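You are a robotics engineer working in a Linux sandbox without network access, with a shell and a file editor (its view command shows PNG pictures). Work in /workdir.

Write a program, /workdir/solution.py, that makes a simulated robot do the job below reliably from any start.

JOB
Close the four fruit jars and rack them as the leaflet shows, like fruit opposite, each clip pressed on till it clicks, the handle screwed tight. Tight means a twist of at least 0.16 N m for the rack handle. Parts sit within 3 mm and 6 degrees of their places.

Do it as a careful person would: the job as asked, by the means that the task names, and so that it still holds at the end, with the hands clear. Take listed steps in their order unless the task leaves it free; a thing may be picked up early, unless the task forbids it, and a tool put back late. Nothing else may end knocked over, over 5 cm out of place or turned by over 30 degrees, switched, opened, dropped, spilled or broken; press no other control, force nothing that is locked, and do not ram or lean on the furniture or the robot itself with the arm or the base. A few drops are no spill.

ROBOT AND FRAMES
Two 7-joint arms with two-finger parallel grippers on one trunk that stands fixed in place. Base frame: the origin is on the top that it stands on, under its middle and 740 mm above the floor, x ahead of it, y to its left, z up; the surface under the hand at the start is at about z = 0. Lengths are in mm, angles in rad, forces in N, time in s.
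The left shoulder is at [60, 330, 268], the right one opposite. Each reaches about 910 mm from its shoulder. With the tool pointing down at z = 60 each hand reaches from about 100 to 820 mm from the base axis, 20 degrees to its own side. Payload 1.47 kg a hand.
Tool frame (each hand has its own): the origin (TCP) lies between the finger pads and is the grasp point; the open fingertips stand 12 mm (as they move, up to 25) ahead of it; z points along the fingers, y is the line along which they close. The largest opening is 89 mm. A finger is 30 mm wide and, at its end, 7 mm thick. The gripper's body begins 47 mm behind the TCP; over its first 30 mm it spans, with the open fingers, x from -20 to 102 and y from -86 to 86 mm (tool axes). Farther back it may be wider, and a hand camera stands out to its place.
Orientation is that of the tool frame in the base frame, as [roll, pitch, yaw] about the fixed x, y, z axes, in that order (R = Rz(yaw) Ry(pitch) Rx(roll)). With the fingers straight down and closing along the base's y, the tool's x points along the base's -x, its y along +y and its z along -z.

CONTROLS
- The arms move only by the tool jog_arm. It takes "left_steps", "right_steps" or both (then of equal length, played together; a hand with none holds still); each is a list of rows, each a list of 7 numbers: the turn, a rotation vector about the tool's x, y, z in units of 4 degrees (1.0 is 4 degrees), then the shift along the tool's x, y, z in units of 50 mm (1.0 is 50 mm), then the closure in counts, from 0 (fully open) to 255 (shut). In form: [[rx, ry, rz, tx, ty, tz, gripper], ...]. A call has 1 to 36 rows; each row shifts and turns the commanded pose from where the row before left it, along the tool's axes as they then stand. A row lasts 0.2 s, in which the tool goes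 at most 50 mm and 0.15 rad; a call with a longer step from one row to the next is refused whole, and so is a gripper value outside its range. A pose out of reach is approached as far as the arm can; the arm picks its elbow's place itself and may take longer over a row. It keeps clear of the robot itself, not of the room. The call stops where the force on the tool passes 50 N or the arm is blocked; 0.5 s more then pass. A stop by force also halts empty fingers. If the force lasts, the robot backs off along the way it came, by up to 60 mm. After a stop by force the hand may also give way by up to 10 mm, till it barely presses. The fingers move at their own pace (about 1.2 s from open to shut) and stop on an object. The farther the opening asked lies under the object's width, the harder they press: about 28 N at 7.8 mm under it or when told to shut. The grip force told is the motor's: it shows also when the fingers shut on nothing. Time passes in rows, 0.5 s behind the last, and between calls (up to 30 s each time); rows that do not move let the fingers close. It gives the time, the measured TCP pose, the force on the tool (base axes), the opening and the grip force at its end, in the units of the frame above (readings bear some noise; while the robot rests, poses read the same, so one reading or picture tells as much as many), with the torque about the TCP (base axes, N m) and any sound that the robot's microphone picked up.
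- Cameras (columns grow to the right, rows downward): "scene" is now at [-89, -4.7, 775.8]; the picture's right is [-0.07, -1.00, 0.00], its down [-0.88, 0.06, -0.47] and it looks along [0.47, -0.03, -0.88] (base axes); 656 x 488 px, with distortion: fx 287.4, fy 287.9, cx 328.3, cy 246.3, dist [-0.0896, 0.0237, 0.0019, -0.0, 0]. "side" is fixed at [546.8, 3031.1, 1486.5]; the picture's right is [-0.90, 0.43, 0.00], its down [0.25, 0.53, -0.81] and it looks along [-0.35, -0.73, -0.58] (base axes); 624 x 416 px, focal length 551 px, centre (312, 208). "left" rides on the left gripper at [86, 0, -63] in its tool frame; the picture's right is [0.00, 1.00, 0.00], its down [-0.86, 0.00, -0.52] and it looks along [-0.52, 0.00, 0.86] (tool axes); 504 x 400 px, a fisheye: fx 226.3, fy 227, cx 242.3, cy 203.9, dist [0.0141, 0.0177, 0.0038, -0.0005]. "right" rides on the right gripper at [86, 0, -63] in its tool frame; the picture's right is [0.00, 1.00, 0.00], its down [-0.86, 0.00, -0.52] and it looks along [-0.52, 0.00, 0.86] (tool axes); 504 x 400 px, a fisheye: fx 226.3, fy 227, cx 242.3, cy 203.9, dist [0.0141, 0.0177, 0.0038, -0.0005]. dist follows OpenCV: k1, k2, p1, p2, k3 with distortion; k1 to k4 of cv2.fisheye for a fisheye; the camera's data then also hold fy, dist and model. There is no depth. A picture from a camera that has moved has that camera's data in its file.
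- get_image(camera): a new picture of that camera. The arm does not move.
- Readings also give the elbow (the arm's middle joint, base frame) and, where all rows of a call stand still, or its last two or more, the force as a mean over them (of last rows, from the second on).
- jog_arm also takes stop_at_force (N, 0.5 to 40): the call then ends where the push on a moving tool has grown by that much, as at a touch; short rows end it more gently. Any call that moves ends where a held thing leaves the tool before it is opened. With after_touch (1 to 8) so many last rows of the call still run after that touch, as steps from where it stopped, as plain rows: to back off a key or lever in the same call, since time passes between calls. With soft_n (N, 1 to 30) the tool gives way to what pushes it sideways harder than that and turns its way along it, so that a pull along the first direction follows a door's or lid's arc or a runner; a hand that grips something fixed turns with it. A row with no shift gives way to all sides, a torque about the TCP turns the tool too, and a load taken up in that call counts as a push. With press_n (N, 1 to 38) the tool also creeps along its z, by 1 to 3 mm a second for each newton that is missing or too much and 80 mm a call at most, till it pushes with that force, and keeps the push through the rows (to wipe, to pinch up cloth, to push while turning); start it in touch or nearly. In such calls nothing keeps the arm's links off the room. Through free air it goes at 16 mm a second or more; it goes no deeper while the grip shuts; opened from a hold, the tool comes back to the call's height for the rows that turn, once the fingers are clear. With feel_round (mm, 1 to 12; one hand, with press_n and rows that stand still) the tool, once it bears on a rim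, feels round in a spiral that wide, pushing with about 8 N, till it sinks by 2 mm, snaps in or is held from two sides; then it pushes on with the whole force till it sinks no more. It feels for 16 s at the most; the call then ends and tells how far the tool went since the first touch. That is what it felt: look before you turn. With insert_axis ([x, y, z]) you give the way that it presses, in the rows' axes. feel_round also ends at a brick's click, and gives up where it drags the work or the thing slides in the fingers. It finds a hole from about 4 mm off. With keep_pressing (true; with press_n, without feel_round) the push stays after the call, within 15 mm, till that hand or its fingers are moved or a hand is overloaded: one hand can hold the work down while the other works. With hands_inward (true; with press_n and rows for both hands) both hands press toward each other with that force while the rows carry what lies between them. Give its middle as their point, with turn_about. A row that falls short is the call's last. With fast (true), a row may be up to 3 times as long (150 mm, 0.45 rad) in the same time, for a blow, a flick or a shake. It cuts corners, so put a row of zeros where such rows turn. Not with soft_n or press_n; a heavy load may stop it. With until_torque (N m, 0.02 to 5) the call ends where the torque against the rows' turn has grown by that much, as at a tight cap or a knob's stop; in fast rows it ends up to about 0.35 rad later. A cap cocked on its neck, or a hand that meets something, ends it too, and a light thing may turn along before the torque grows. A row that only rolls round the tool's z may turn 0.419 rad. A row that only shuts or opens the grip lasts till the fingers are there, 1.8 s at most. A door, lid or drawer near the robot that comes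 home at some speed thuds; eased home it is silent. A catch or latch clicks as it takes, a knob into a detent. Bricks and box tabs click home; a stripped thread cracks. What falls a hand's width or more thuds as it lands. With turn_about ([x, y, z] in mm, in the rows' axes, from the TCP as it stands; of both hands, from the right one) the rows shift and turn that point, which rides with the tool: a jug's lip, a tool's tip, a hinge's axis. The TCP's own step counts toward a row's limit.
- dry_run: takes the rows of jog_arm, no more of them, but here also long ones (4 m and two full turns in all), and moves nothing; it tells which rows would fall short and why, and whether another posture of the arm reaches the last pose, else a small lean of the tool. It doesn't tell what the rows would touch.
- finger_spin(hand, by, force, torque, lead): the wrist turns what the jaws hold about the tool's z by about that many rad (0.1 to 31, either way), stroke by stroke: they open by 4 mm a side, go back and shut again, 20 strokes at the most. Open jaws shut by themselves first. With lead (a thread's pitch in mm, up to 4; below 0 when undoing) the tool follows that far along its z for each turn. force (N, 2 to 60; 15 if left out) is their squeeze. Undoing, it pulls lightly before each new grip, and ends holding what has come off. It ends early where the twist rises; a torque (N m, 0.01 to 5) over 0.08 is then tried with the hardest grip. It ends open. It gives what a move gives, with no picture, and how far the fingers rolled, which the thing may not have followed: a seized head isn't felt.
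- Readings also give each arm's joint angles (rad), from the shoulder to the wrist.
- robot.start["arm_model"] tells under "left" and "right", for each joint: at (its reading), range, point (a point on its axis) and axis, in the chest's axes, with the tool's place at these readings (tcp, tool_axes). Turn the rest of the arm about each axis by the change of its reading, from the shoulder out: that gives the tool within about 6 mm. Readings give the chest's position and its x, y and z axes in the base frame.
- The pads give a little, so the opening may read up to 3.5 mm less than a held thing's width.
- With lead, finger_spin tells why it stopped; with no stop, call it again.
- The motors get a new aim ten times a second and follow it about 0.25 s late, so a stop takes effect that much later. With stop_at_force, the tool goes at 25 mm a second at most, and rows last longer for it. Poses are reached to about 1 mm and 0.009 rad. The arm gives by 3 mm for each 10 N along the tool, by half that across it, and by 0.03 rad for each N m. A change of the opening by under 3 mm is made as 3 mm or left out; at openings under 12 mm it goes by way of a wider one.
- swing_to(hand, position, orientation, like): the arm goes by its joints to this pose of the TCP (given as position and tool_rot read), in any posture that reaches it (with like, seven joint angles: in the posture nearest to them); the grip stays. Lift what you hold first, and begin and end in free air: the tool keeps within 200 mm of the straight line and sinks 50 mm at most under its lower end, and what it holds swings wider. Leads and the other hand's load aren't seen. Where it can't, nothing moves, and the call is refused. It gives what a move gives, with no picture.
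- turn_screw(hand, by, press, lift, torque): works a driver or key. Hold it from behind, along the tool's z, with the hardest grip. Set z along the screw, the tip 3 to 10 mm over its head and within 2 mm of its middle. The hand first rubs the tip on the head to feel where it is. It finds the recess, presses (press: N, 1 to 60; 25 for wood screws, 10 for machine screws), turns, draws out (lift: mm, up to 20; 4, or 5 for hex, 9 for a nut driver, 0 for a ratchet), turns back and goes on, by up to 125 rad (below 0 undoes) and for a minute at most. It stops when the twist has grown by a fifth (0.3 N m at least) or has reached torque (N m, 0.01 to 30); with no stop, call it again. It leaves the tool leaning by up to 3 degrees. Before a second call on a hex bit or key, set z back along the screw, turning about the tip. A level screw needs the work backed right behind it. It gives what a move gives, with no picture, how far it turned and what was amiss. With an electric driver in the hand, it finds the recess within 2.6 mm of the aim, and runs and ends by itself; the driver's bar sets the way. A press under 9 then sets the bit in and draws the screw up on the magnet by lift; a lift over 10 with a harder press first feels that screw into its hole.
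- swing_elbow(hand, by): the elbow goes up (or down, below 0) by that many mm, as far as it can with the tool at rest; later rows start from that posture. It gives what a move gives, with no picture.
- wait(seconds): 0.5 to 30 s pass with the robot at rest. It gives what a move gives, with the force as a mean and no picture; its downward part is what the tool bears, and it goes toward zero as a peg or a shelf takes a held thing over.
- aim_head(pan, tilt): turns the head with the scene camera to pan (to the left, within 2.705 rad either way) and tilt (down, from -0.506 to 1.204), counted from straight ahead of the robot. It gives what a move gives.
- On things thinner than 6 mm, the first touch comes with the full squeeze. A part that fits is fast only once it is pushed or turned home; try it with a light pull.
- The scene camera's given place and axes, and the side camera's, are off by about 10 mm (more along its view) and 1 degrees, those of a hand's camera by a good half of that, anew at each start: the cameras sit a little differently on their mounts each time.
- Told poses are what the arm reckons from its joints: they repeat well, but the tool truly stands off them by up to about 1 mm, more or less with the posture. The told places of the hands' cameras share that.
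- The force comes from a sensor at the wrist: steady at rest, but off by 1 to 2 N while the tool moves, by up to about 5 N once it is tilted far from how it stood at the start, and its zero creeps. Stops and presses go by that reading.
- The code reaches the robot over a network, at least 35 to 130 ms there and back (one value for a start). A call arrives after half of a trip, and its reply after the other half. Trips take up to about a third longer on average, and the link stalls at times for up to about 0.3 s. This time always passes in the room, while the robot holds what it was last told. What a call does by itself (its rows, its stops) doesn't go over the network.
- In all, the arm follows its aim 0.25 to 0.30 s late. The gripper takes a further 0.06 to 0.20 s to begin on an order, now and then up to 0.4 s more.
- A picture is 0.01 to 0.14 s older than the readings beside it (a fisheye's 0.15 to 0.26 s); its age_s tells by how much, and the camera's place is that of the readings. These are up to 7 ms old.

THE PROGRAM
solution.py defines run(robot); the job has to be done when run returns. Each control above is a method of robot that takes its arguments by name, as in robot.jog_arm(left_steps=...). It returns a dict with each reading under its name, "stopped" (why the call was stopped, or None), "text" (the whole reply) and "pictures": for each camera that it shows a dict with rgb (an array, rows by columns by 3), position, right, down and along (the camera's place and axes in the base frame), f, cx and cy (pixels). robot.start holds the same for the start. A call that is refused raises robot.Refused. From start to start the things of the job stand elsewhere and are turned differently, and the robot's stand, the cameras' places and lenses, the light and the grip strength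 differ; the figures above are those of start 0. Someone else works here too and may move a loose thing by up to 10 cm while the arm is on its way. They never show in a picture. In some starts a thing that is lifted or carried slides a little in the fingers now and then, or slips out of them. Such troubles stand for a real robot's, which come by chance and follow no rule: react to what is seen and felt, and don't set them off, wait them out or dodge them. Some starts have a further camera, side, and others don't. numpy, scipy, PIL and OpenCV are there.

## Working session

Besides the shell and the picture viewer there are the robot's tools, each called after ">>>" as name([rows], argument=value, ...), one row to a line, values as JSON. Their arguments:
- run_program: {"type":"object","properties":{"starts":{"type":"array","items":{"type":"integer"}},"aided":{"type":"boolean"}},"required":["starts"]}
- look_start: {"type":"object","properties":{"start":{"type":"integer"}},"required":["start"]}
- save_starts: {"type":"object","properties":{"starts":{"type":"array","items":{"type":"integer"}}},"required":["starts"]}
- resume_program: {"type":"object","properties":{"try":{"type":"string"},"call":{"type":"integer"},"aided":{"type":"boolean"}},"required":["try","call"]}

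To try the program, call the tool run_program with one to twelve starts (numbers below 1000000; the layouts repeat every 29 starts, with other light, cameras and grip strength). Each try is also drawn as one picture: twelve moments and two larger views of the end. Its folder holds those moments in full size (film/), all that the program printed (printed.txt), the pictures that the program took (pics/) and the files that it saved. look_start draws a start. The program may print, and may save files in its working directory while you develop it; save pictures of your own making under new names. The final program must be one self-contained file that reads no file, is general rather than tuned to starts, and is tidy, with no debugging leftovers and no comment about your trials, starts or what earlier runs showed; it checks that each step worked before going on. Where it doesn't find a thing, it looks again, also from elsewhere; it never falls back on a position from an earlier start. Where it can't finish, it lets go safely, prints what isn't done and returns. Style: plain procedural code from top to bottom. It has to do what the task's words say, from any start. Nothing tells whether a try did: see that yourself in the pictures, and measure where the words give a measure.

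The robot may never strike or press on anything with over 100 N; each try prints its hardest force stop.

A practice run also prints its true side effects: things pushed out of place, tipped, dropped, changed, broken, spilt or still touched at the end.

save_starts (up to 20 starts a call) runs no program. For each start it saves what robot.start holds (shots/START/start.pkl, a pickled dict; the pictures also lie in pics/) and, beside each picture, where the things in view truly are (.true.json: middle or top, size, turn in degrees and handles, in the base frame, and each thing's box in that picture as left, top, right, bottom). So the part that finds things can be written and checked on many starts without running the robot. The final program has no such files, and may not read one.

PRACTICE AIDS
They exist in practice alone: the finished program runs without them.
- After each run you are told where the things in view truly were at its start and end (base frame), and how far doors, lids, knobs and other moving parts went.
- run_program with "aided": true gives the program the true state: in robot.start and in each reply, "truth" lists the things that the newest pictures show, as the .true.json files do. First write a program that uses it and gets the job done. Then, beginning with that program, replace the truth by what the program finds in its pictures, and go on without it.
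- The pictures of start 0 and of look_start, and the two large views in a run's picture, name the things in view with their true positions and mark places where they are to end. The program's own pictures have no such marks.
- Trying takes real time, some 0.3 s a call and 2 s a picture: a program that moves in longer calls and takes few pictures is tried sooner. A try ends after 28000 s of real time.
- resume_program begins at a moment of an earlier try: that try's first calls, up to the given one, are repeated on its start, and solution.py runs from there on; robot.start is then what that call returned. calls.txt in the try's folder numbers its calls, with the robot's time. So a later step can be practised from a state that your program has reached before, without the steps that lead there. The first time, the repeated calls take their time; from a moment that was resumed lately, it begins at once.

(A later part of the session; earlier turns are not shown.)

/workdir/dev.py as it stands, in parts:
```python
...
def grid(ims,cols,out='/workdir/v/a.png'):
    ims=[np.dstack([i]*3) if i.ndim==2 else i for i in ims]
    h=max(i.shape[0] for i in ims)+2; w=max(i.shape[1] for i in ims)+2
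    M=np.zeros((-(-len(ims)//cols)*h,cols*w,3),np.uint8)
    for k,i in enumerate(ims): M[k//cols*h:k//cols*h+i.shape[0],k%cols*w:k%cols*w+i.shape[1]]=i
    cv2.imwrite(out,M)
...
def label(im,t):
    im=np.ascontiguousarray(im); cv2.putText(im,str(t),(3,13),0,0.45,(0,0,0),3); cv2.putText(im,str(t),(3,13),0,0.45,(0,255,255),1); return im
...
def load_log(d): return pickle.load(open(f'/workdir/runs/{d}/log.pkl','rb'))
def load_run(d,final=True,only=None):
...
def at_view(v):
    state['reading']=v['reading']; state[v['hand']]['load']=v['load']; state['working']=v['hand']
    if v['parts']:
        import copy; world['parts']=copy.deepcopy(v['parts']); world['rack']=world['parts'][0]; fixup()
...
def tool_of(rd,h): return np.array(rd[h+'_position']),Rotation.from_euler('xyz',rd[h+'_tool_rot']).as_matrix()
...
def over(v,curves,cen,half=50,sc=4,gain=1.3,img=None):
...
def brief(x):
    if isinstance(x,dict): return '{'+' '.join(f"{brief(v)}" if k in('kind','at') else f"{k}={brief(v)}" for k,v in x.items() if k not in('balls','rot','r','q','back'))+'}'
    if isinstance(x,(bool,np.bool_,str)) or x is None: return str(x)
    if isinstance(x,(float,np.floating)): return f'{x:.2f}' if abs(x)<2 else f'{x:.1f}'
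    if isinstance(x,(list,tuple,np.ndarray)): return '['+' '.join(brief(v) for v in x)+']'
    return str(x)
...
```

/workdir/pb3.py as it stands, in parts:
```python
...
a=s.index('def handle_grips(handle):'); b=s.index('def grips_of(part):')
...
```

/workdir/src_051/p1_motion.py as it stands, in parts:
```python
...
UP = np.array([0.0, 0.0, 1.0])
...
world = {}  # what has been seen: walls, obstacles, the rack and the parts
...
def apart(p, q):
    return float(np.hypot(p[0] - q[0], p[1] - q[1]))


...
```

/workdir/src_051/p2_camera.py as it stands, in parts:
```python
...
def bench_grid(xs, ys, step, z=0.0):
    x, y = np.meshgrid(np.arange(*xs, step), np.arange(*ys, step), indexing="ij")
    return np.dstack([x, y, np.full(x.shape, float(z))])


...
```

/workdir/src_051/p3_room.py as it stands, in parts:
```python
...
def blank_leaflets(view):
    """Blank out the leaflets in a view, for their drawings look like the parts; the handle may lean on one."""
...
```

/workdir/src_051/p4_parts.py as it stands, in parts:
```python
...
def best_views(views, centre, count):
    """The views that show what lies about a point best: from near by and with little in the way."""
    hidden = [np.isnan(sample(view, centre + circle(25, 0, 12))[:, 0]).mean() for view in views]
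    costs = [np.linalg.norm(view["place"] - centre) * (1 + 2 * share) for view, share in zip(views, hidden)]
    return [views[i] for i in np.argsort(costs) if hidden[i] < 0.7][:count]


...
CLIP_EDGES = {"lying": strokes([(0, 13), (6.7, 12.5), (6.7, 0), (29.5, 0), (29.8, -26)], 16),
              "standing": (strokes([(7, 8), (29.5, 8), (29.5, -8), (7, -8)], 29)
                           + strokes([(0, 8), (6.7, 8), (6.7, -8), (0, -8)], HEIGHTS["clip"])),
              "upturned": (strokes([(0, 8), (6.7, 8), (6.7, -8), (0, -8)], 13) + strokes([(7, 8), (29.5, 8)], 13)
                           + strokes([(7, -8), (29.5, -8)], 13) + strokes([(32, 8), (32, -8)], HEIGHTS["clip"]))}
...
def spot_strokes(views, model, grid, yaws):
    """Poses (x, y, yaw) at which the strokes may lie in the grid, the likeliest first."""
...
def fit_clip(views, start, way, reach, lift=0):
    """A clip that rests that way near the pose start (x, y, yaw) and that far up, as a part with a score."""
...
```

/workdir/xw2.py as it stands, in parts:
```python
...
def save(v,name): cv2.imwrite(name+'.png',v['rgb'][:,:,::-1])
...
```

```bash
cd /workdir && cat > t96.py <<'E'
exec(open('dev.py').read())
# for each across-legs clip slip: the calls around it with truth of the clip
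for d,t in (('051_start243',943),('048_start181',1033),('048_start181',1082),('048_start184',1001),('043_start150',884),('041_start112',1137),('041_start111',1004),('040_start99',1681),('040_start97',1198),('039_start92',1371),('038_start33',786)):
    L=load_log(d); print('##',d); prev=None
    C=[c for c in L['calls'] if 'left_position' in c['reading'] and t-14<c['reading']['time']<t+8]
    k=max(i for i,c in enumerate(C) if c['load']); h=C[k]['hand']
    for c in C[max(0,k-4):k+3]:
        P,R=tool_of(c['reading'],h); cl=[np.array(x['centre']) for x in c['truth'] or [] if x['name']=='spring clip' and x['centre'][2]!=79]
        cl=sorted(cl,key=lambda x:np.linalg.norm(x-P))[:1]
        print(c['reading']['time'],c['name'][:5],brief(P),'z',brief(R[:,2]),'y',brief(R[:,1]),'w',c['reading'][h+'_grip_width'],'clip',brief(cl),'rel',brief([(x-P)@R for x in cl]),c['reading'].get('heard') or '')
E
python t96.py | cut -c1-190
```

```text
## 051_start243
934.9 swing [401.6 155.6 189.6] z [0.40 0.36 -0.84] y [-0.28 0.92 0.26] w 64.4 clip [[478.0 -474.0 8.0]] rel [[101.7 -650.3 -44.8]] 
936.4 swing [433.1 241.5 289.0] z [0.50 0.47 -0.73] y [0.10 0.81 0.58] w 64.4 clip [[478.0 -474.0 8.0]] rel [[-197.2 -736.9 -105.2]] 
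937.9 swing [441.7 308.1 396.9] z [0.59 0.56 -0.58] y [0.39 0.42 0.82] w 64.4 clip [[478.0 -474.0 8.0]] rel [[-570.5 -633.9 -192.2]] 
940.0 swing [441.1 266.5 235.6] z [0.59 0.09 -0.80] y [0.77 -0.36 0.53] w 64.4 clip [[478.0 -474.0 8.0]] rel [[-743.1 173.1 138.9]] 
942.1 swing [416.1 182.2 136.9] z [0.55 -0.42 -0.72] y [-0.04 -0.88 0.48] w 58.0 clip [[478.0 -474.0 8.0]] rel [[-163.7 511.2 403.7]] thud
944.8 jog_a [416.1 182.2 136.7] z [0.55 -0.42 -0.72] y [-0.04 -0.88 0.48] w 88.9 clip [[478.0 -474.0 8.0]] rel [[-163.6 511.3 403.5]] 
946.0 swing [476.2 128.1 256.0] z [0.47 -0.36 -0.80] y [-0.08 -0.92 0.37] w 88.9 clip [[478.0 -474.0 8.0]] rel [[-180.6 464.0 419.7]] 
## 048_start181
1026.2 jog_a [361.3 37.7 25.1] z [-0.31 0.21 -0.93] y [-0.56 -0.83 0.00] w 64.8 clip [[358.0 40.0 8.0]] rel [[2.6 -0.09 17.4]] 
1028.4 jog_a [388.1 21.1 104.3] z [-0.31 0.21 -0.93] y [-0.56 -0.83 0.00] w 64.8 clip [[385.0 23.0 87.0]] rel [[3.1 0.14 17.4]] 
1030.2 swing [363.4 18.4 129.0] z [-0.13 -0.25 -0.96] y [-0.58 -0.77 0.28] w 64.8 clip [[363.0 12.0 113.0]] rel [[2.7 0.71 17.0]] 
1031.7 swing [390.6 30.3 202.6] z [0.34 -0.52 -0.79] y [-0.77 -0.63 0.08] w 64.8 clip [[398.0 20.0 191.0]] rel [[2.9 -0.17 16.9]] 
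1032.8 swing [374.5 44.7 152.9] z [0.39 -0.69 -0.61] y [-0.83 -0.54 0.09] w 58.9 clip [[369.0 -40.0 67.0]] rel [[-29.6 43.1 108.9]] thud
1035.4 jog_a [374.3 44.5 152.8] z [0.39 -0.69 -0.61] y [-0.83 -0.54 0.09] w 88.7 clip [[335.0 -64.0 8.0]] rel [[-77.9 79.1 148.2]] 
1037.0 swing [366.9 38.2 138.0] z [0.23 -0.40 -0.89] y [-0.44 -0.85 0.27] w 88.7 clip [[335.0 -64.0 8.0]] rel [[-41.6 66.6 149.0]] 
## 048_start181
1072.0 jog_a [337.1 -60.5 26.2] z [-0.31 -0.40 -0.86] y [0.79 -0.62 -0.00] w 64.8 clip [[334.0 -64.0 8.0]] rel [[5.1 -0.26 18.1]] 
1074.2 jog_a [361.2 -26.0 99.0] z [-0.31 -0.40 -0.86] y [0.79 -0.62 -0.00] w 64.8 clip [[359.0 -29.0 81.0]] rel [[5.8 0.14 17.4]] 
1076.1 swing [399.2 5.0 120.0] z [-0.06 -0.51 -0.86] y [0.60 -0.71 0.38] w 64.8 clip [[402.0 -2.0 103.0]] rel [[4.7 0.12 18.0]] 
1077.4 swing [430.9 47.7 154.9] z [0.22 -0.56 -0.80] y [0.25 -0.76 0.60] w 64.8 clip [[440.0 39.0 141.0]] rel [[5.3 0.51 18.0]] 
1079.9 swing [389.2 51.8 128.3] z [0.31 -0.68 -0.66] y [-0.45 -0.72 0.53] w 64.8 clip [[399.0 39.0 119.0]] rel [[5.1 -0.17 17.9]] 
1083.6 jog_a [358.3 55.0 114.1] z [0.41 -0.73 -0.55] y [-0.82 -0.55 0.12] w 88.7 clip [[255.0 -16.0 29.0]] rel [[-81.9 114.1 56.7]] 
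1086.0 swing [351.7 46.4 119.5] z [0.23 -0.43 -0.87] y [-0.43 -0.85 0.30] w 88.7 clip [[255.0 -16.0 29.0]] rel [[-99.5 67.9 83.2]] 
## 048_start184
993.8 swing [518.5 -460.1 231.0] z [-0.15 0.26 -0.95] y [-0.93 0.30 0.22] w 64.4 clip [[514.0 -462.0 214.0]] rel [[6.6 -0.16 16.4]] 
995.6 swing [476.6 -375.7 224.1] z [-0.37 0.03 -0.93] y [-0.91 0.21 0.36] w 64.4 clip [[470.0 -381.0 209.0]] rel [[5.8 -0.63 16.3]] 
996.7 swing [432.1 -322.8 230.7] z [-0.44 -0.30 -0.85] y [-0.90 0.18 0.40] w 64.4 clip [[425.0 -333.0 218.0]] rel [[5.4 -0.61 16.9]] 
997.8 swing [398.0 -290.0 251.5] z [-0.34 -0.61 -0.71] y [-0.93 0.15 0.32] w 64.4 clip [[393.0 -304.0 243.0]] rel [[5.1 -0.19 16.3]] 
999.2 swing [383.6 -171.0 192.9] z [-0.20 -0.69 -0.70] y [-0.93 -0.10 0.37] w 64.4 clip [[382.0 -186.0 182.0]] rel [[3.5 -1.01 18.2]] 
1002.7 jog_a [327.3 -68.3 134.4] z [-0.01 -0.74 -0.67] y [-0.86 -0.33 0.38] w 88.8 clip [[165.0 -297.0 22.0]] rel [[-19.9 173.8 246.3]] 
1004.4 swing [318.6 -72.7 139.3] z [0.02 -0.38 -0.92] y [-0.48 -0.81 0.32] w 88.8 clip [[167.0 -298.0 22.0]] rel [[-56.5 218.6 191.1]] 
## 043_start150
875.3 swing [380.4 -389.3 191.9] z [-0.32 -0.23 -0.92] y [0.94 -0.17 -0.28] w 64.5 clip [[375.0 -388.0 175.0]] rel [[5.3 -0.51 17.0]] 
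877.4 swing [408.8 -235.4 240.3] z [-0.17 -0.27 -0.95] y [0.73 0.61 -0.30] w 64.5 clip [[403.0 -236.0 224.0]] rel [[4.9 0.30 16.6]] 
878.7 swing [345.2 -102.5 151.4] z [-0.53 0.12 -0.84] y [0.51 0.83 -0.20] w 64.5 clip [[332.0 -97.0 139.0]] rel [[5.7 0.37 18.0]] 
880.0 swing [274.5 11.5 109.8] z [-0.75 0.43 -0.50] y [0.50 0.87 -0.00] w 64.5 clip [[259.0 21.0 106.0]] rel [[5.8 0.48 17.6]] 
880.8 jog_a [275.2 10.8 110.0] z [-0.75 0.43 -0.50] y [0.50 0.86 -0.00] w 64.5 clip [[259.0 21.0 106.0]] rel [[6.1 0.68 18.6]] 
885.9 jog_a [275.1 10.8 109.5] z [-0.75 0.43 -0.50] y [0.50 0.86 -0.00] w 0.0 clip [[284.0 9.0 8.0]] rel [[-92.1 3.3 43.6]] 
888.1 jog_a [275.0 10.9 109.3] z [-0.75 0.43 -0.50] y [0.50 0.86 -0.00] w 88.3 clip [[284.0 9.0 8.0]] rel [[-92.0 3.2 43.2]] 
## 041_start112
1127.3 jog_a [394.9 -80.1 32.7] z [0.49 -0.11 -0.87] y [0.22 0.97 0.00] w 78.3 clip [[401.0 -81.0 8.0]] rel [[7.1 0.42 24.5]] 
1128.9 jog_a [399.4 -80.4 26.2] z [0.49 -0.11 -0.87] y [0.22 0.97 0.00] w 78.3 clip [[401.0 -81.0 8.0]] rel [[7.7 -0.28 16.6]] 
1130.9 jog_a [399.2 -80.2 26.4] z [0.49 -0.11 -0.87] y [0.22 0.97 0.00] w 64.7 clip [[401.0 -81.0 8.0]] rel [[7.5 -0.43 16.9]] 
1133.2 jog_a [357.3 -70.6 99.8] z [0.49 -0.11 -0.87] y [0.22 0.97 0.00] w 64.7 clip [[359.0 -71.0 81.0]] rel [[7.9 -0.07 17.1]] 
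1135.5 swing [322.1 15.4 139.7] z [0.56 -0.14 -0.82] y [0.64 0.70 0.31] w 64.7 clip [[328.0 18.0 122.0]] rel [[7.2 0.10 17.4]] 
1139.4 jog_a [249.5 80.0 175.0] z [0.60 -0.15 -0.79] y [0.79 0.25 0.55] w 88.7 clip [] rel [] 
1141.8 swing [259.5 63.5 159.5] z [0.18 0.00 -0.98] y [-0.00 -1.00 -0.00] w 88.7 clip [] rel [] 
## 041_start111
992.7 jog_a [499.7 -23.2 26.0] z [0.27 -0.42 -0.87] y [0.83 0.55 -0.00] w 78.5 clip [[502.0 -26.0 8.0]] rel [[5.9 0.40 17.4]] 
994.7 jog_a [499.7 -23.2 26.0] z [0.27 -0.42 -0.87] y [0.83 0.55 -0.00] w 65.2 clip [[502.0 -26.0 8.0]] rel [[5.9 0.39 17.4]] 
996.9 jog_a [475.2 12.2 99.9] z [0.28 -0.42 -0.87] y [0.83 0.55 -0.00] w 64.8 clip [[477.0 10.0 82.0]] rel [[6.5 0.29 16.9]] 
999.9 swing [432.2 33.4 145.6] z [0.46 -0.47 -0.75] y [0.59 -0.47 0.65] w 64.8 clip [[444.0 30.0 132.0]] rel [[6.2 -0.35 17.2]] 
1001.8 swing [367.5 8.6 117.9] z [0.43 -0.63 -0.65] y [-0.24 -0.77 0.59] w 64.8 clip [[381.0 -2.0 110.0]] rel [[6.9 0.22 17.6]] 
1006.3 jog_a [310.9 -24.4 108.2] z [0.43 -0.75 -0.49] y [-0.87 -0.50 -0.00] w 88.6 clip [[167.0 58.0 8.0]] rel [[-157.8 83.7 -75.1]] 
1007.9 swing [353.3 -61.7 136.7] z [0.21 -0.70 -0.68] y [-0.83 -0.50 0.26] w 88.6 clip [[167.0 58.0 8.0]] rel [[-246.4 60.4 -35.0]] 
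## 040_start99
1671.3 swing [453.7 -393.8 169.4] z [-0.21 -0.72 -0.66] y [0.82 -0.50 0.28] w 64.3 clip [] rel [] 
1673.1 swing [481.1 -283.9 208.4] z [0.08 -0.73 -0.68] y [0.91 -0.23 0.36] w 64.3 clip [] rel [] 
1674.1 swing [473.5 -166.3 255.7] z [0.36 -0.64 -0.68] y [0.90 0.03 0.44] w 64.3 clip [] rel [] 
1676.2 swing [431.9 -57.0 307.7] z [0.59 -0.46 -0.67] y [0.81 0.26 0.53] w 64.3 clip [] rel [] 
1678.6 swing [401.7 -54.3 199.6] z [0.50 -0.61 -0.61] y [0.10 -0.66 0.74] w 64.3 clip [] rel [] 
1682.7 jog_a [376.0 -76.9 123.3] z [0.45 -0.69 -0.56] y [-0.76 -0.63 0.16] w 88.8 clip [] rel [] 
1684.5 swing [355.4 -88.7 111.6] z [0.16 -0.39 -0.91] y [-0.40 -0.87 0.31] w 88.8 clip [] rel [] 
## 040_start97
1190.3 swing [351.6 -482.9 152.6] z [0.17 0.44 -0.88] y [-0.81 0.57 0.13] w 64.7 clip [[511.0 -287.0 8.0]] rel [[-159.4 -36.2 240.7]] 
1191.8 swing [416.4 -350.6 180.6] z [-0.02 0.45 -0.89] y [-0.93 0.33 0.19] w 64.7 clip [[511.0 -287.0 8.0]] rel [[-16.6 -98.9 180.9]] 
1193.3 swing [416.2 -191.1 209.6] z [-0.19 0.39 -0.90] y [-0.97 0.07 0.23] w 64.7 clip [[511.0 -287.0 8.0]] rel [[147.4 -145.5 126.2]] 
1194.7 swing [341.5 -38.8 239.5] z [-0.30 0.27 -0.91] y [-0.95 -0.18 0.26] w 64.7 clip [[511.0 -287.0 8.0]] rel [[323.4 -176.0 91.4]] 
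1196.8 swing [202.3 71.4 269.7] z [-0.37 0.13 -0.92] y [-0.87 -0.41 0.29] w 64.0 clip [[511.0 -287.0 8.0]] rel [[497.9 -194.2 81.3]] 
1200.3 jog_a [201.6 71.7 269.1] z [-0.37 0.13 -0.92] y [-0.87 -0.41 0.29] w 88.8 clip [[511.0 -287.0 8.0]] rel [[498.0 -195.4 80.2]] 
1201.6 swing [201.6 71.7 204.2] z [-0.09 -0.01 -1.00] y [-0.59 -0.81 0.06] w 88.8 clip [[511.0 -287.0 8.0]] rel [[473.6 95.9 171.4]] 
## 039_start92
1363.2 jog_a [412.1 2.1 25.9] z [0.21 0.45 -0.87] y [-0.91 0.42 0.00] w 64.4 clip [[413.0 6.0 8.0]] rel [[5.6 0.80 17.5]] 
1365.4 jog_a [394.5 -36.8 98.3] z [0.21 0.46 -0.87] y [-0.91 0.42 0.00] w 64.4 clip [[395.0 -33.0 81.0]] rel [[5.5 1.09 16.8]] 
1367.1 swing [308.6 54.7 129.7] z [-0.15 0.45 -0.88] y [-0.98 0.03 0.18] w 64.4 clip [[305.0 58.0 112.0]] rel [[5.1 0.42 17.6]] 
1368.4 swing [236.4 44.5 148.9] z [-0.31 0.09 -0.95] y [-0.94 -0.20 0.29] w 64.4 clip [[232.0 41.0 132.0]] rel [[5.2 -0.10 17.0]] 
1369.7 swing [235.6 -18.9 186.2] z [-0.14 -0.35 -0.92] y [-0.95 -0.23 0.23] w 64.4 clip [[235.0 -30.0 172.0]] rel [[5.6 -0.19 17.1]] 
1373.2 jog_a [270.1 -37.0 146.9] z [-0.04 -0.51 -0.86] y [-0.95 -0.26 0.20] w 88.6 clip [[311.0 -237.0 12.0]] rel [[114.1 -12.7 216.1]] 
1374.8 swing [265.3 -40.0 152.0] z [0.06 -0.26 -0.96] y [-0.59 -0.79 0.18] w 88.6 clip [[311.0 -237.0 12.0]] rel [[117.9 104.0 189.1]] 
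## 038_start33
774.2 jog_a [456.7 -470.2 26.2] z [0.50 -0.06 -0.87] y [0.12 0.99 0.01] w 78.1 clip [[459.0 -471.0 8.0]] rel [[7.0 -0.63 17.0]] 
776.4 jog_a [456.7 -470.1 26.5] z [0.50 -0.06 -0.87] y [0.12 0.99 0.01] w 64.9 clip [[459.0 -470.0 8.0]] rel [[7.3 0.25 17.2]] 
778.6 jog_a [414.2 -463.4 97.5] z [0.49 -0.06 -0.87] y [0.13 0.99 0.00] w 64.9 clip [[174.0 -284.0 8.0]] rel [[271.1 147.2 -52.4]] 
783.4 swing [431.8 -499.4 241.5] z [0.66 -0.03 -0.75] y [0.08 1.00 0.03] w 64.9 clip [[438.0 -499.0 224.0]] rel [[6.9 0.28 17.2]] 
784.7 swing [367.8 -509.3 325.5] z [0.50 -0.06 -0.87] y [0.12 0.99 0.00] w 64.9 clip [[370.0 -510.0 307.0]] rel [[7.3 -0.45 17.2]] 
788.1 jog_a [437.7 -452.5 302.3] z [0.52 0.10 -0.85] y [0.27 0.92 0.27] w 88.9 clip [[406.0 -417.0 8.0]] rel [[173.7 -56.3 235.7]] 
789.9 swing [542.4 -483.6 281.5] z [0.75 -0.01 -0.66] y [0.51 0.64 0.57] w 88.9 clip [[406.0 -417.0 8.0]] rel [[241.0 -184.0 76.8]] 
```

```bash
cd /workdir && ls runs/051_start243/film; python -c "
from PIL import Image
im=Image.open('runs/051_start243/film.png'); print(im.size)
w,h=im.size; im.crop((0,int(h*0.55),w,h)).save('v/a.png')"
```

```text
00_0s.png
01_45s.png
02_131s.png
03_211s.png
04_325s.png
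05_623s.png
06_767s.png
07_1050s.png
08_1293s.png
09_1593s.png
10_2205s.png
11_2340s.png
(1280, 1000)
```

View /workdir/v/a.png

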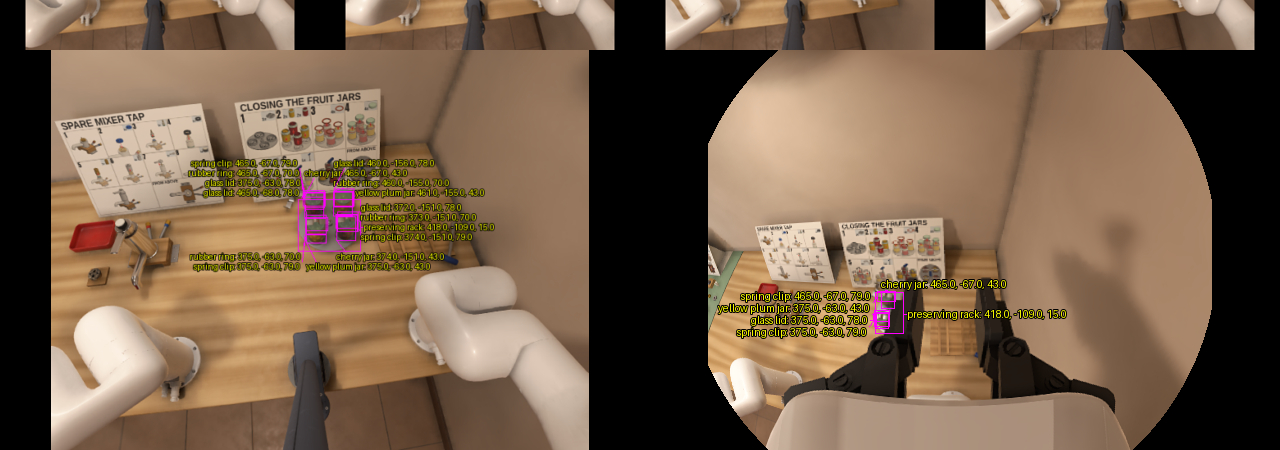

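```bash
cd /workdir && cat > t97.py <<'E'
exec(open('dev.py').read())
d='051_start243'
V=load_run(d,only=lambda n,e:78<=n<=112)
print(brief(world['bench']))
ims=[cv2.resize(cv2.imread(f'runs/{d}/film/11_2340s.png')[110:230,200:320],None,fx=3,fy=3)]
c=np.array([500,10,8.])
for v in best_views(V,c,7): ims.append(label(over(v,[[c]],c,60,3),v['n']))
grid(ims[:8],4)
print([ (v['n'],v['tag'][-40:]) for v in V[:5]])
E
python t97.py; sed -n '/^def edge_field/,/^def fit_board/p' src/p4_parts.py; sed -n '/^def on_bench/,/^def mosaic/p' src/p3_room.py
```

```text
{side=[0.00 -1.00 0.00] edge=535.0 ahead=[1.00 -0.02 0.00] foot=540.0 leaflets=[[-278.0 133.0] [232.0 663.0]]}
[(78, 'search_near/look_round/look_at/take_view'), (79, 'search_near/look_round/look_at/take_view'), (80, 'search_near/look_round/look_at/take_view'), (81, 'dd_clip/fetch/pick/pick/aim_at/take_view'), (82, 'dd_clip/fetch/pick/pick/aim_at/take_view')]
def edge_field(views, grid):
    """Per grid cell, how clearly edges run there in the views, with their doubled angle, as a complex number."""
    step = grid[1, 0, 0] - grid[0, 0, 0]
    total, weights = np.zeros(grid.shape[:2], np.complex64), np.zeros(grid.shape[:2], np.float32)
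    for view in views:
        offset = camera_pose(view)[0] - grid
        distance = np.linalg.norm(offset, axis=-1)
        image = cv2.GaussianBlur(sample(view, grid) @ LIGHT_AND_WARMTH, (0, 0), 0.5 / step)
        slope = (cv2.Sobel(image, -1, 0, 1) + 1j * cv2.Sobel(image, -1, 1, 0)) / (8 * step)
        size = np.linalg.norm(slope, axis=-1) + 1e-6
        weight = np.isfinite(size) * np.minimum(230 / distance, 1.2) ** 3 * (offset[..., 2] / distance) ** 2
        total += weight * np.nan_to_num((slope ** 2).sum(-1) * (1 / (size * (size + 0.03))))
        weights += weight
    return ndimage.gaussian_filter(total / np.maximum(weights, 0.4), 0.7 / step)


def strokes(corners, z, mirrored=True):
    """A bent line as strokes: their points about 2 mm apart, and the doubled angle of their normal."""
    result = []
    for side in (1, -1) if mirrored else (1,):
        line = np.array([(side * x, y, z) for x, y in corners], float)
        for a, b in zip(line, line[1:]):
            count = max(int(apart(a, b) / 2), 2)
            result.append((a + (np.arange(count)[:, None] + 0.5) / count * (b - a),
                           -np.exp(2j * np.radians(bearing(b - a)))))
    return result


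# A clip's own frame: its length along x. Lying, its hump points along y from the top plate at y = 0.
CLIP_EDGES = {"lying": strokes([(0, 13), (6.7, 12.5), (6.7, 0), (29.5, 0), (29.8, -26)], 16),
              "standing": (strokes([(7, 8), (29.5, 8), (29.5, -8), (7, -8)], 29)
                           + strokes([(0, 8), (6.7, 8), (6.7, -8), (0, -8)], HEIGHTS["clip"])),
              "upturned": (strokes([(0, 8), (6.7, 8), (6.7, -8), (0, -8)], 13) + strokes([(7, 8), (29.5, 8)], 13)
                           + strokes([(7, -8), (29.5, -8)], 13) + strokes([(32, 8), (32, -8)], HEIGHTS["clip"]))}
BOARD_EDGE = strokes([(85, 92), (85, -128), (0, -128)], 8) + strokes([(20, 92), (85, 92)], 8)


def stroke_score(views, model, centre, reach, step, lift=0):
    """A function that tells how well the strokes fit the views for rows of (x, y, yaw)."""
    xs, ys = (centre[0] - reach, centre[0] + reach), (centre[1] - reach, centre[1] + reach)
    fields = {z: edge_field(views, bench_grid(xs, ys, step, z + lift)) for z in {p[0, 2] for p, _ in model}}
    lengths = np.sqrt([len(points) for points, _ in model])

    def score(poses):
        fits = []
        for points, normal in model:
            cells = (laid_out(points, poses)[..., :2] - (xs[0], ys[0])) / step
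            edges = ndimage.map_coordinates(fields[points[0, 2]], cells.transpose(2, 0, 1), order=1).mean(1)
            fits.append((edges * np.conj(normal * np.exp(2j * np.radians(poses[:, 2])))).real)
        fits = np.array(fits)
        mean = lengths @ fits / lengths.sum()
        return 0.4 * mean + 0.6 * lengths @ np.minimum(fits, mean) / lengths.sum()

    return score


def spot_strokes(views, model, grid, yaws):
    """Poses (x, y, yaw) at which the strokes may lie in the grid, the likeliest first."""
    step = grid[1, 0, 0] - grid[0, 0, 0]
    heights = {points[0, 2] for points, _ in model}
    fields = {z: edge_field(views, grid + z * UP) for z in heights}
    half, scores = int(45 / step), []
    for yaw in yaws:
        score = 0
        for z in heights:
            kernel = np.zeros((2 * half + 1, 2 * half + 1), np.complex64)
            for points, normal in model:
                cells = np.round(points @ turn(UP, yaw).T / step).astype(int) + half
                if points[0, 2] == z:
                    np.add.at(kernel, (cells[:, 0], cells[:, 1]), normal * np.exp(2j * np.radians(yaw)))
            score += sum(cv2.filter2D(part(fields[z]).copy(), -1, part(kernel).copy()) for part in (np.real, np.imag))
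        scores.append(score / sum(len(points) for points, _ in model))
    off_sockets = np.linalg.norm(grid[:, :, None] - sockets(), axis=-1).min(-1) > 38
    best = np.max(scores, 0) * on_bench(grid, -15) * off_sockets
    cells = np.dstack([grid[..., :2], np.array(yaws)[np.argmax(scores, 0)]])
    return [cell for cell, _ in peaks(best, cells, 0.08, 10)]


def fit_clip(views, start, way, reach, lift=0):
    """A clip that rests that way near the pose start (x, y, yaw) and that far up, as a part with a score."""
    near = best_views(views, at_height(start, lift + 16), 4) or views[:1]
    score = stroke_score(near, CLIP_EDGES[way], start, 50 + reach, 0.6, lift)
    best, fit = best_fit(score, start, (reach, reach, 2 * reach), (1.5, 1.5, 3))
    fit *= 1.9 if lift > 50 else 1.15 if way == "upturned" else 1  # on a lid or seen from inside, it is fainter
    return {"kind": "clip", "at": at_height(best, lift), "yaw": best[2], "way": way, "standing": way == "standing",
            "score": fit}


def clip_middle(clip):
    return clip["at"] - 7.5 * (clip["way"] == "lying") * heading(clip["yaw"] + 90)


def spot_clips(views, xs, ys, fallen):
    """The clips within these bounds, the clearest first; fallen ones may be upturned or on top of something."""
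    found = []
    for lift in (0, 8, 16) if fallen else (0,):
        for way in CLIP_EDGES if fallen else ("lying", "standing"):
            yaws = range(0, 360 if way == "lying" else 180, 6)
            starts = spot_strokes(views, CLIP_EDGES[way], bench_grid(xs, ys, 1.5, lift), yaws)
            found += [fit_clip(views, start, way, 3.1, lift) for start in starts[:16]]
    for socket, stack in zip(sockets(), world["rack"]["stacks"]):
        if stack[-1:] == ["lid"]:
            found += [fit_clip(views, (*socket[:2], yaw), "standing", 15, RESTS["clip"]) for yaw in (0, 60, 120)]
    clips = []
    for clip in sorted(found, key=lambda clip: -clip["score"]):
        if all(apart(clip_middle(clip), clip_middle(known)) > 30 for known in clips):
            clips.append(clip)
    return clips


def fit_board(views, rings):
def on_bench(points, margin=0.0):
    """Whether these points lie over the open part of the bench, by that margin."""
    bench = world["bench"]
    depth, along = points @ bench["ahead"], points @ np.cross(UP, bench["ahead"])
    inside = (points @ bench["side"] < bench["edge"] - margin) & (depth < bench["foot"] + STAND_DEPTH - margin)
    inside &= points[..., 0] > -60 + margin
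    for low, high in bench["leaflets"]:
        inside &= (depth < bench["foot"] - margin) | (along < low - margin) | (along > high + margin)
    return inside


def blank_leaflets(view):
    """Blank out the leaflets in a view, for their drawings look like the parts; the handle may lean on one."""
    eye, axes = camera_pose(view)
    rays = state[view["hand"]]["rays"][::2, ::2] @ axes.T.astype(np.float32)
    back = world["solids"][1] * -1
    for planes in world["solids"][2:]:
        planes = np.concatenate([planes, back, [(*-UP, 0)]])
        speed = rays @ planes[:, :3].T
        when = (planes[:, 3] - planes[:, :3] @ eye) / (speed + 1e-9)
        inside = np.where(speed < 0, when, 0).max(-1) < np.where(speed > 0, when, 1e9).min(-1)
        inside = np.kron(inside, np.ones((2, 2), bool))[:view["rgb"].shape[0], :view["rgb"].shape[1]]
        view["colour"][inside & ~near_blue(view)] = np.nan
    return view


def mosaic(views, image_of, grid):
```

View /workdir/v/a.png

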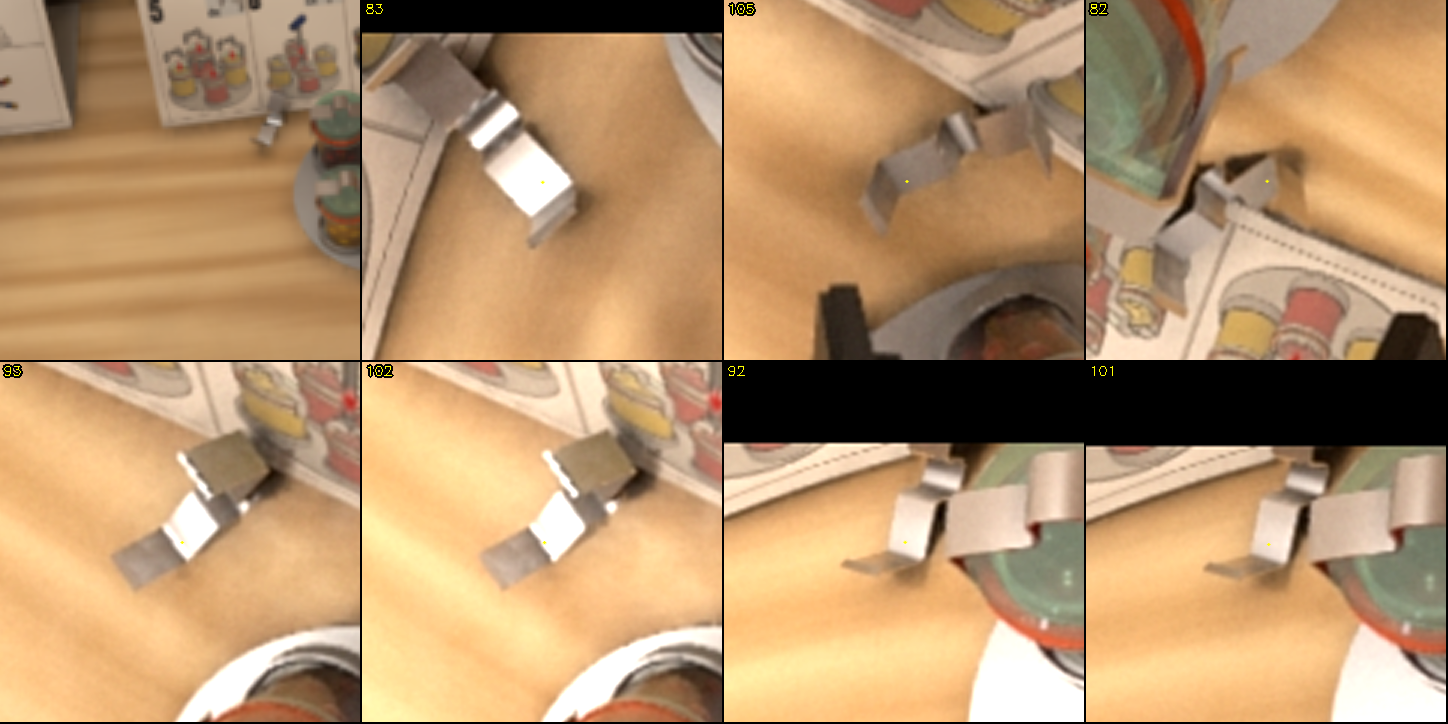

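```bash
cd /workdir; grep -l "upturned" runs/04[0-9]*/trace.txt runs/05*/trace.txt; grep -h -A2 "see_again.*clip.*upturned" runs/04[1-9]*/trace.txt | cut -c1-170 | head -30; grep -l -i "upturned" t*.py | tail; sed -n 1,30p t66.py | cut -c1-400
```

```text
runs/048_start167/trace.txt
runs/048_start181/trace.txt
runs/048_start184/trace.txt
runs/048_start216/trace.txt
runs/051_start243/trace.txt
1608 v127 see_again ({clip [323.1 416.0 8.0] yaw: 0.29 way: upturned s0.37} -> {clip [327.7 411.0 8.0] yaw: -3.24 way: upturned s0.42}) [0.0s]
1619 pick TROUBLE the clip isn't between the fingers
1619 RETRY the clip isn't between the fingers
--
1819 v154 see_again ({clip [334.2 415.9 8.0] yaw: -0.1 way: upturned s0.37} -> {clip [328.9 408.3 8.0] yaw: 0.38 way: upturned s0.55}) [0.0s]
1829 pick TROUBLE the clip isn't between the fingers
1829 RETRY the clip isn't between the fingers
--
1867 v158 see_again ({clip [332.9 428.7 0.0] yaw: -1.01 way: upturned s0.34} -> {clip [333.8 428.8 0.0] yaw: -0.34 way: upturned s0.52}) [0.0s]
1880 pick TROUBLE the clip isn't between the fingers
1880 RETRY the clip isn't between the fingers
--
2092 v185 see_again ({clip [323.2 417.0 16.0] yaw: 0.48 way: upturned s0.37} -> {clip [323.4 418.9 16.0] yaw: -1.03 way: upturned s0.42}) [0.0s]
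2103 pick TROUBLE the clip isn't between the fingers
2103 RETRY the clip isn't between the fingers
--
2307 v212 see_again ({clip [323.5 416.5 16.0] yaw: 0.72 way: upturned s0.36} -> {clip [328.5 418.5 16.0] yaw: -0.19 way: upturned s0.51}) [0.0s]
2319 pick TROUBLE the clip isn't between the fingers
2319 RETRY the clip isn't between the fingers
--
2528 v239 see_again ({clip [323.2 416.6 8.0] yaw: -0.19 way: upturned s0.37} -> {clip [327.9 409.1 8.0] yaw: 0.29 way: upturned s0.55}) [0.0s]
2539 pick TROUBLE the clip isn't between the fingers
2539 RETRY the clip isn't between the fingers
--
2749 v266 see_again ({clip [323.5 416.4 16.0] yaw: 0.1 way: upturned s0.36} -> {clip [325.0 418.8 16.0] yaw: 0.1 way: upturned s0.53}) [0.1s]
2760 pick TROUBLE the clip isn't between the fingers
2760 RETRY the clip isn't between the fingers
--
1232 v117 see_again ({clip [167.3 -297.1 0.0] yaw: 34.01 way: upturned s0.43} -> {clip [166.3 -297.0 0.0] yaw: 33.82 way: upturned s0.24}) [0.0s]
1232 pick TROUBLE the arm would fall short
t76.py
exec(open('dev.py').read())
import re
for d in sys.argv[2:]:
    L=load_log(d); tr=open(f'runs/{d}/trace.txt').read()
    for m in re.finditer(r"^(\d+) v(\d+) INJECT \('(\w+)', (\d+)\) \[(.*)\]",tr,re.M):
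        if m[3] not in sys.argv[1]: continue
        at=np.array(eval(m[5])); v=int(m[2]); names=[NAMES[k] for k in (JARS if m[3]=='jar' else [m[3]])]
        before=[t['centre'] for t in L['log'][v-1]['truth'] if t['name'] in names]
        T=[t for t in L['log'][min(v+1,len(L['log'])-1)]['truth'] if t['name'] in names and all(np.linalg.norm(np.array(t['centre'])-b)>4 for b in before)]
        nxt=[l.split(' ',1)[1][6:36] for l in tr[m.end():].split('INJECT')[0].splitlines() if ' RETRY ' in l][1:3]
        print(d[9:],m[1],'v',v,m[3],m[4],[(brief(np.array(t['centre'])-at*(1,1,0)),t.get('tilt')) for t in T],nxt)
```

```bash
cd /workdir && cat t76.py | cut -c1-500; grep -h "upturned" runs/048_start167/trace.txt runs/048_start216/trace.txt | cut -c1-200 | head; grep -c "INJECT ('clip2" runs/041*/trace.txt
```

```text
exec(open('dev.py').read())
L=load_ck('041_start116',18)
lid=parts_of('lid')[0]
for spot in ((300,79,0),(250,-200,0),(480,100,0)):
  out=[]
  for yaw in range(0,180,30):
    lid.update(at=np.array(spot,float),way='upturned',standing=False,yaw=yaw)
    t0=time.process_time(); pl=plan_move(lid,rack_places('lid',3))
    if not pl: out.append(f'{yaw}:none'); continue
    h,g,goal=pl; o=g[0]; state[h]['load']=o['load']
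    puts=rank_poses(h,put_options(o['load'],goal,[lid]),[lid]); state[h]['load']=None
    at,rot,_=goal[puts[0]['place']]; p2=part_at('lid',at,rot); forget(lid); world['parts'].append(p2)
    pl2=plan_move(p2,rack_places('lid',3)); forget(p2); world['parts'].append(lid)
    tl=lambda r:round(np.degrees(np.arccos(-r[2,2]))*np.sign(r[2,0]))
    out.append(f"{yaw}:{h[0]}{tl(o['r'])}>{tl(puts[0]['r'])} c{o['cost']:.0f} {p2['way']} "+(f"{pl2[0][0]}{tl(pl2[1][0]['r'])} c{pl2[1][0]['cost']:.0f} {'up' if pl2[2][0][1][2,2]>.9 else 'shift'}" if pl2 else 'NONE'))
  print(spot,' | '.join(out))
1858 v105 see_again ({lid [240.3 19.8 0.0] yaw: 0.11 way: upturned} -> {lid [238.6 19.2 0.0] tilt: [0.0 0.0] s0.56}) [0.0s]
898 v73 see_again ({lid [280.3 120.2 0.0] yaw: 30.08 way: upturned} -> {lid [278.9 122.6 0.0] tilt: [0.0 0.0] s0.54}) [0.0s]
runs/041_start109/trace.txt:2
runs/041_start110/trace.txt:2
runs/041_start111/trace.txt:3
runs/041_start112/trace.txt:0
runs/041_start113/trace.txt:3
runs/041_start114/trace.txt:3
runs/041_start115/trace.txt:3
runs/041_start116/trace.txt:3
runs/041_start117/trace.txt:3
runs/041_start118/trace.txt:3
runs/041_start126/trace.txt:3
runs/041_start131/trace.txt:3
```

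```bash
cd /workdir && cat > t98.py <<'E'
exec(open('dev.py').read())
import re
from multiprocessing import Pool
def one(d):
    tr=open(f'runs/{d}/trace.txt').read(); out=[]
    L=load_log(d)
    for m in re.finditer(r"^(\d+) v(\d+) search_near \(\[([^\]]*)\] \[(.*)\]\)",tr,re.M):
        pre=tr[:m.start()].splitlines()[-8:]
        if not any('clip has slipped' in l for l in pre): continue
        v=int(m[2]); place=np.array([float(x) for x in m[3].split()])
        V=load_run(d,only=lambda n,e:v-3<=n<v and 'search_near' in e['tag'])
        if not V: continue
        at_view(V[0]); V=[blank_leaflets(x) for x in V]
        starts=spot_strokes(V,CLIP_EDGES['upturned'],bench_grid((place[0]-190,place[0]+190),(place[1]-190,place[1]+190),1.5,0),range(0,180,6))
        F=[fit_clip(V,s,w,3.1) for s in starts[:10] for w in('upturned',)]
        known=[np.array([float(x) for x in k.split()]) for k in re.findall(r'clip \[([^\]]*)\]',m[4])]
        F=[f for f in F if all(apart(f['at'],k)>30 for k in known)]
        F.sort(key=lambda f:-f['score'])
        if F and F[0]['score']>0.26: out.append((d,v,F[0]))
    return out
if __name__=='__main__':
    ds=[f.split('/')[1] for f in sorted(glob.glob('runs/04[01]_*/log.pkl'))]
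    with Pool(2) as P: R=sum(P.map(one,ds,1),[])
    pickle.dump(R,open('upt.pkl','wb'))
    ims=[]
    for d,v,f in R:
        print(d,v,brief(f))
        V=load_run(d,only=lambda n,e:v-3<=n<v and 'search_near' in e['tag'])
        for w in best_views(V,f['at'],2): ims.append(label(over(w,[[f['at']]],f['at']+15*UP,45,2),f'{d[9:]} v{w["n"]}'))
    grid(ims,8)
E
time OMP_NUM_THREADS=1 python t98.py
```

```text
040_start105 85 {clip [279.7 -114.7 0.00] yaw=42.0 way=upturned standing=False score=0.39}
040_start97 99 {clip [337.8 201.7 0.00] yaw=88.6 way=upturned standing=False score=0.26}
041_start109 77 {clip [432.2 -208.6 0.00] yaw=111.2 way=upturned standing=False score=0.37}
041_start109 81 {clip [490.9 -471.4 0.00] yaw=171.7 way=upturned standing=False score=0.42}
041_start111 100 {clip [283.6 9.6 0.00] yaw=34.6 way=upturned standing=False score=0.37}
041_start112 101 {clip [392.4 76.7 0.00] yaw=2.3 way=upturned standing=False score=0.51}
041_start113 96 {clip [274.5 -319.0 0.00] yaw=-0.10 way=upturned standing=False score=0.31}
041_start114 100 {clip [458.6 -176.8 0.00] yaw=47.3 way=upturned standing=False score=0.38}
041_start114 104 {clip [153.0 -151.6 0.00] yaw=65.1 way=upturned standing=False score=0.39}
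041_start115 83 {clip [325.3 -339.4 0.00] yaw=104.7 way=upturned standing=False score=0.29}
041_start115 87 {clip [521.6 -362.6 0.00] yaw=124.2 way=upturned standing=False score=0.49}
041_start116 182 {clip [373.7 -359.2 0.00] yaw=0.72 way=upturned standing=False score=0.27}
041_start116 186 {clip [569.5 -474.5 0.00] yaw=73.8 way=upturned standing=False score=0.27}
041_start118 112 {clip [367.1 77.5 0.00] yaw=80.3 way=upturned standing=False score=0.31}
041_start126 36 {clip [511.6 -284.8 0.00] yaw=174.3 way=upturned standing=False score=0.44}
041_start126 95 {clip [262.3 -73.4 0.00] yaw=72.5 way=upturned standing=False score=0.37}
041_start126 100 {clip [513.1 -285.0 0.00] yaw=174.0 way=upturned standing=False score=0.32}
real	0m45.763s
user	1m16.561s
sys	0m5.466s
```

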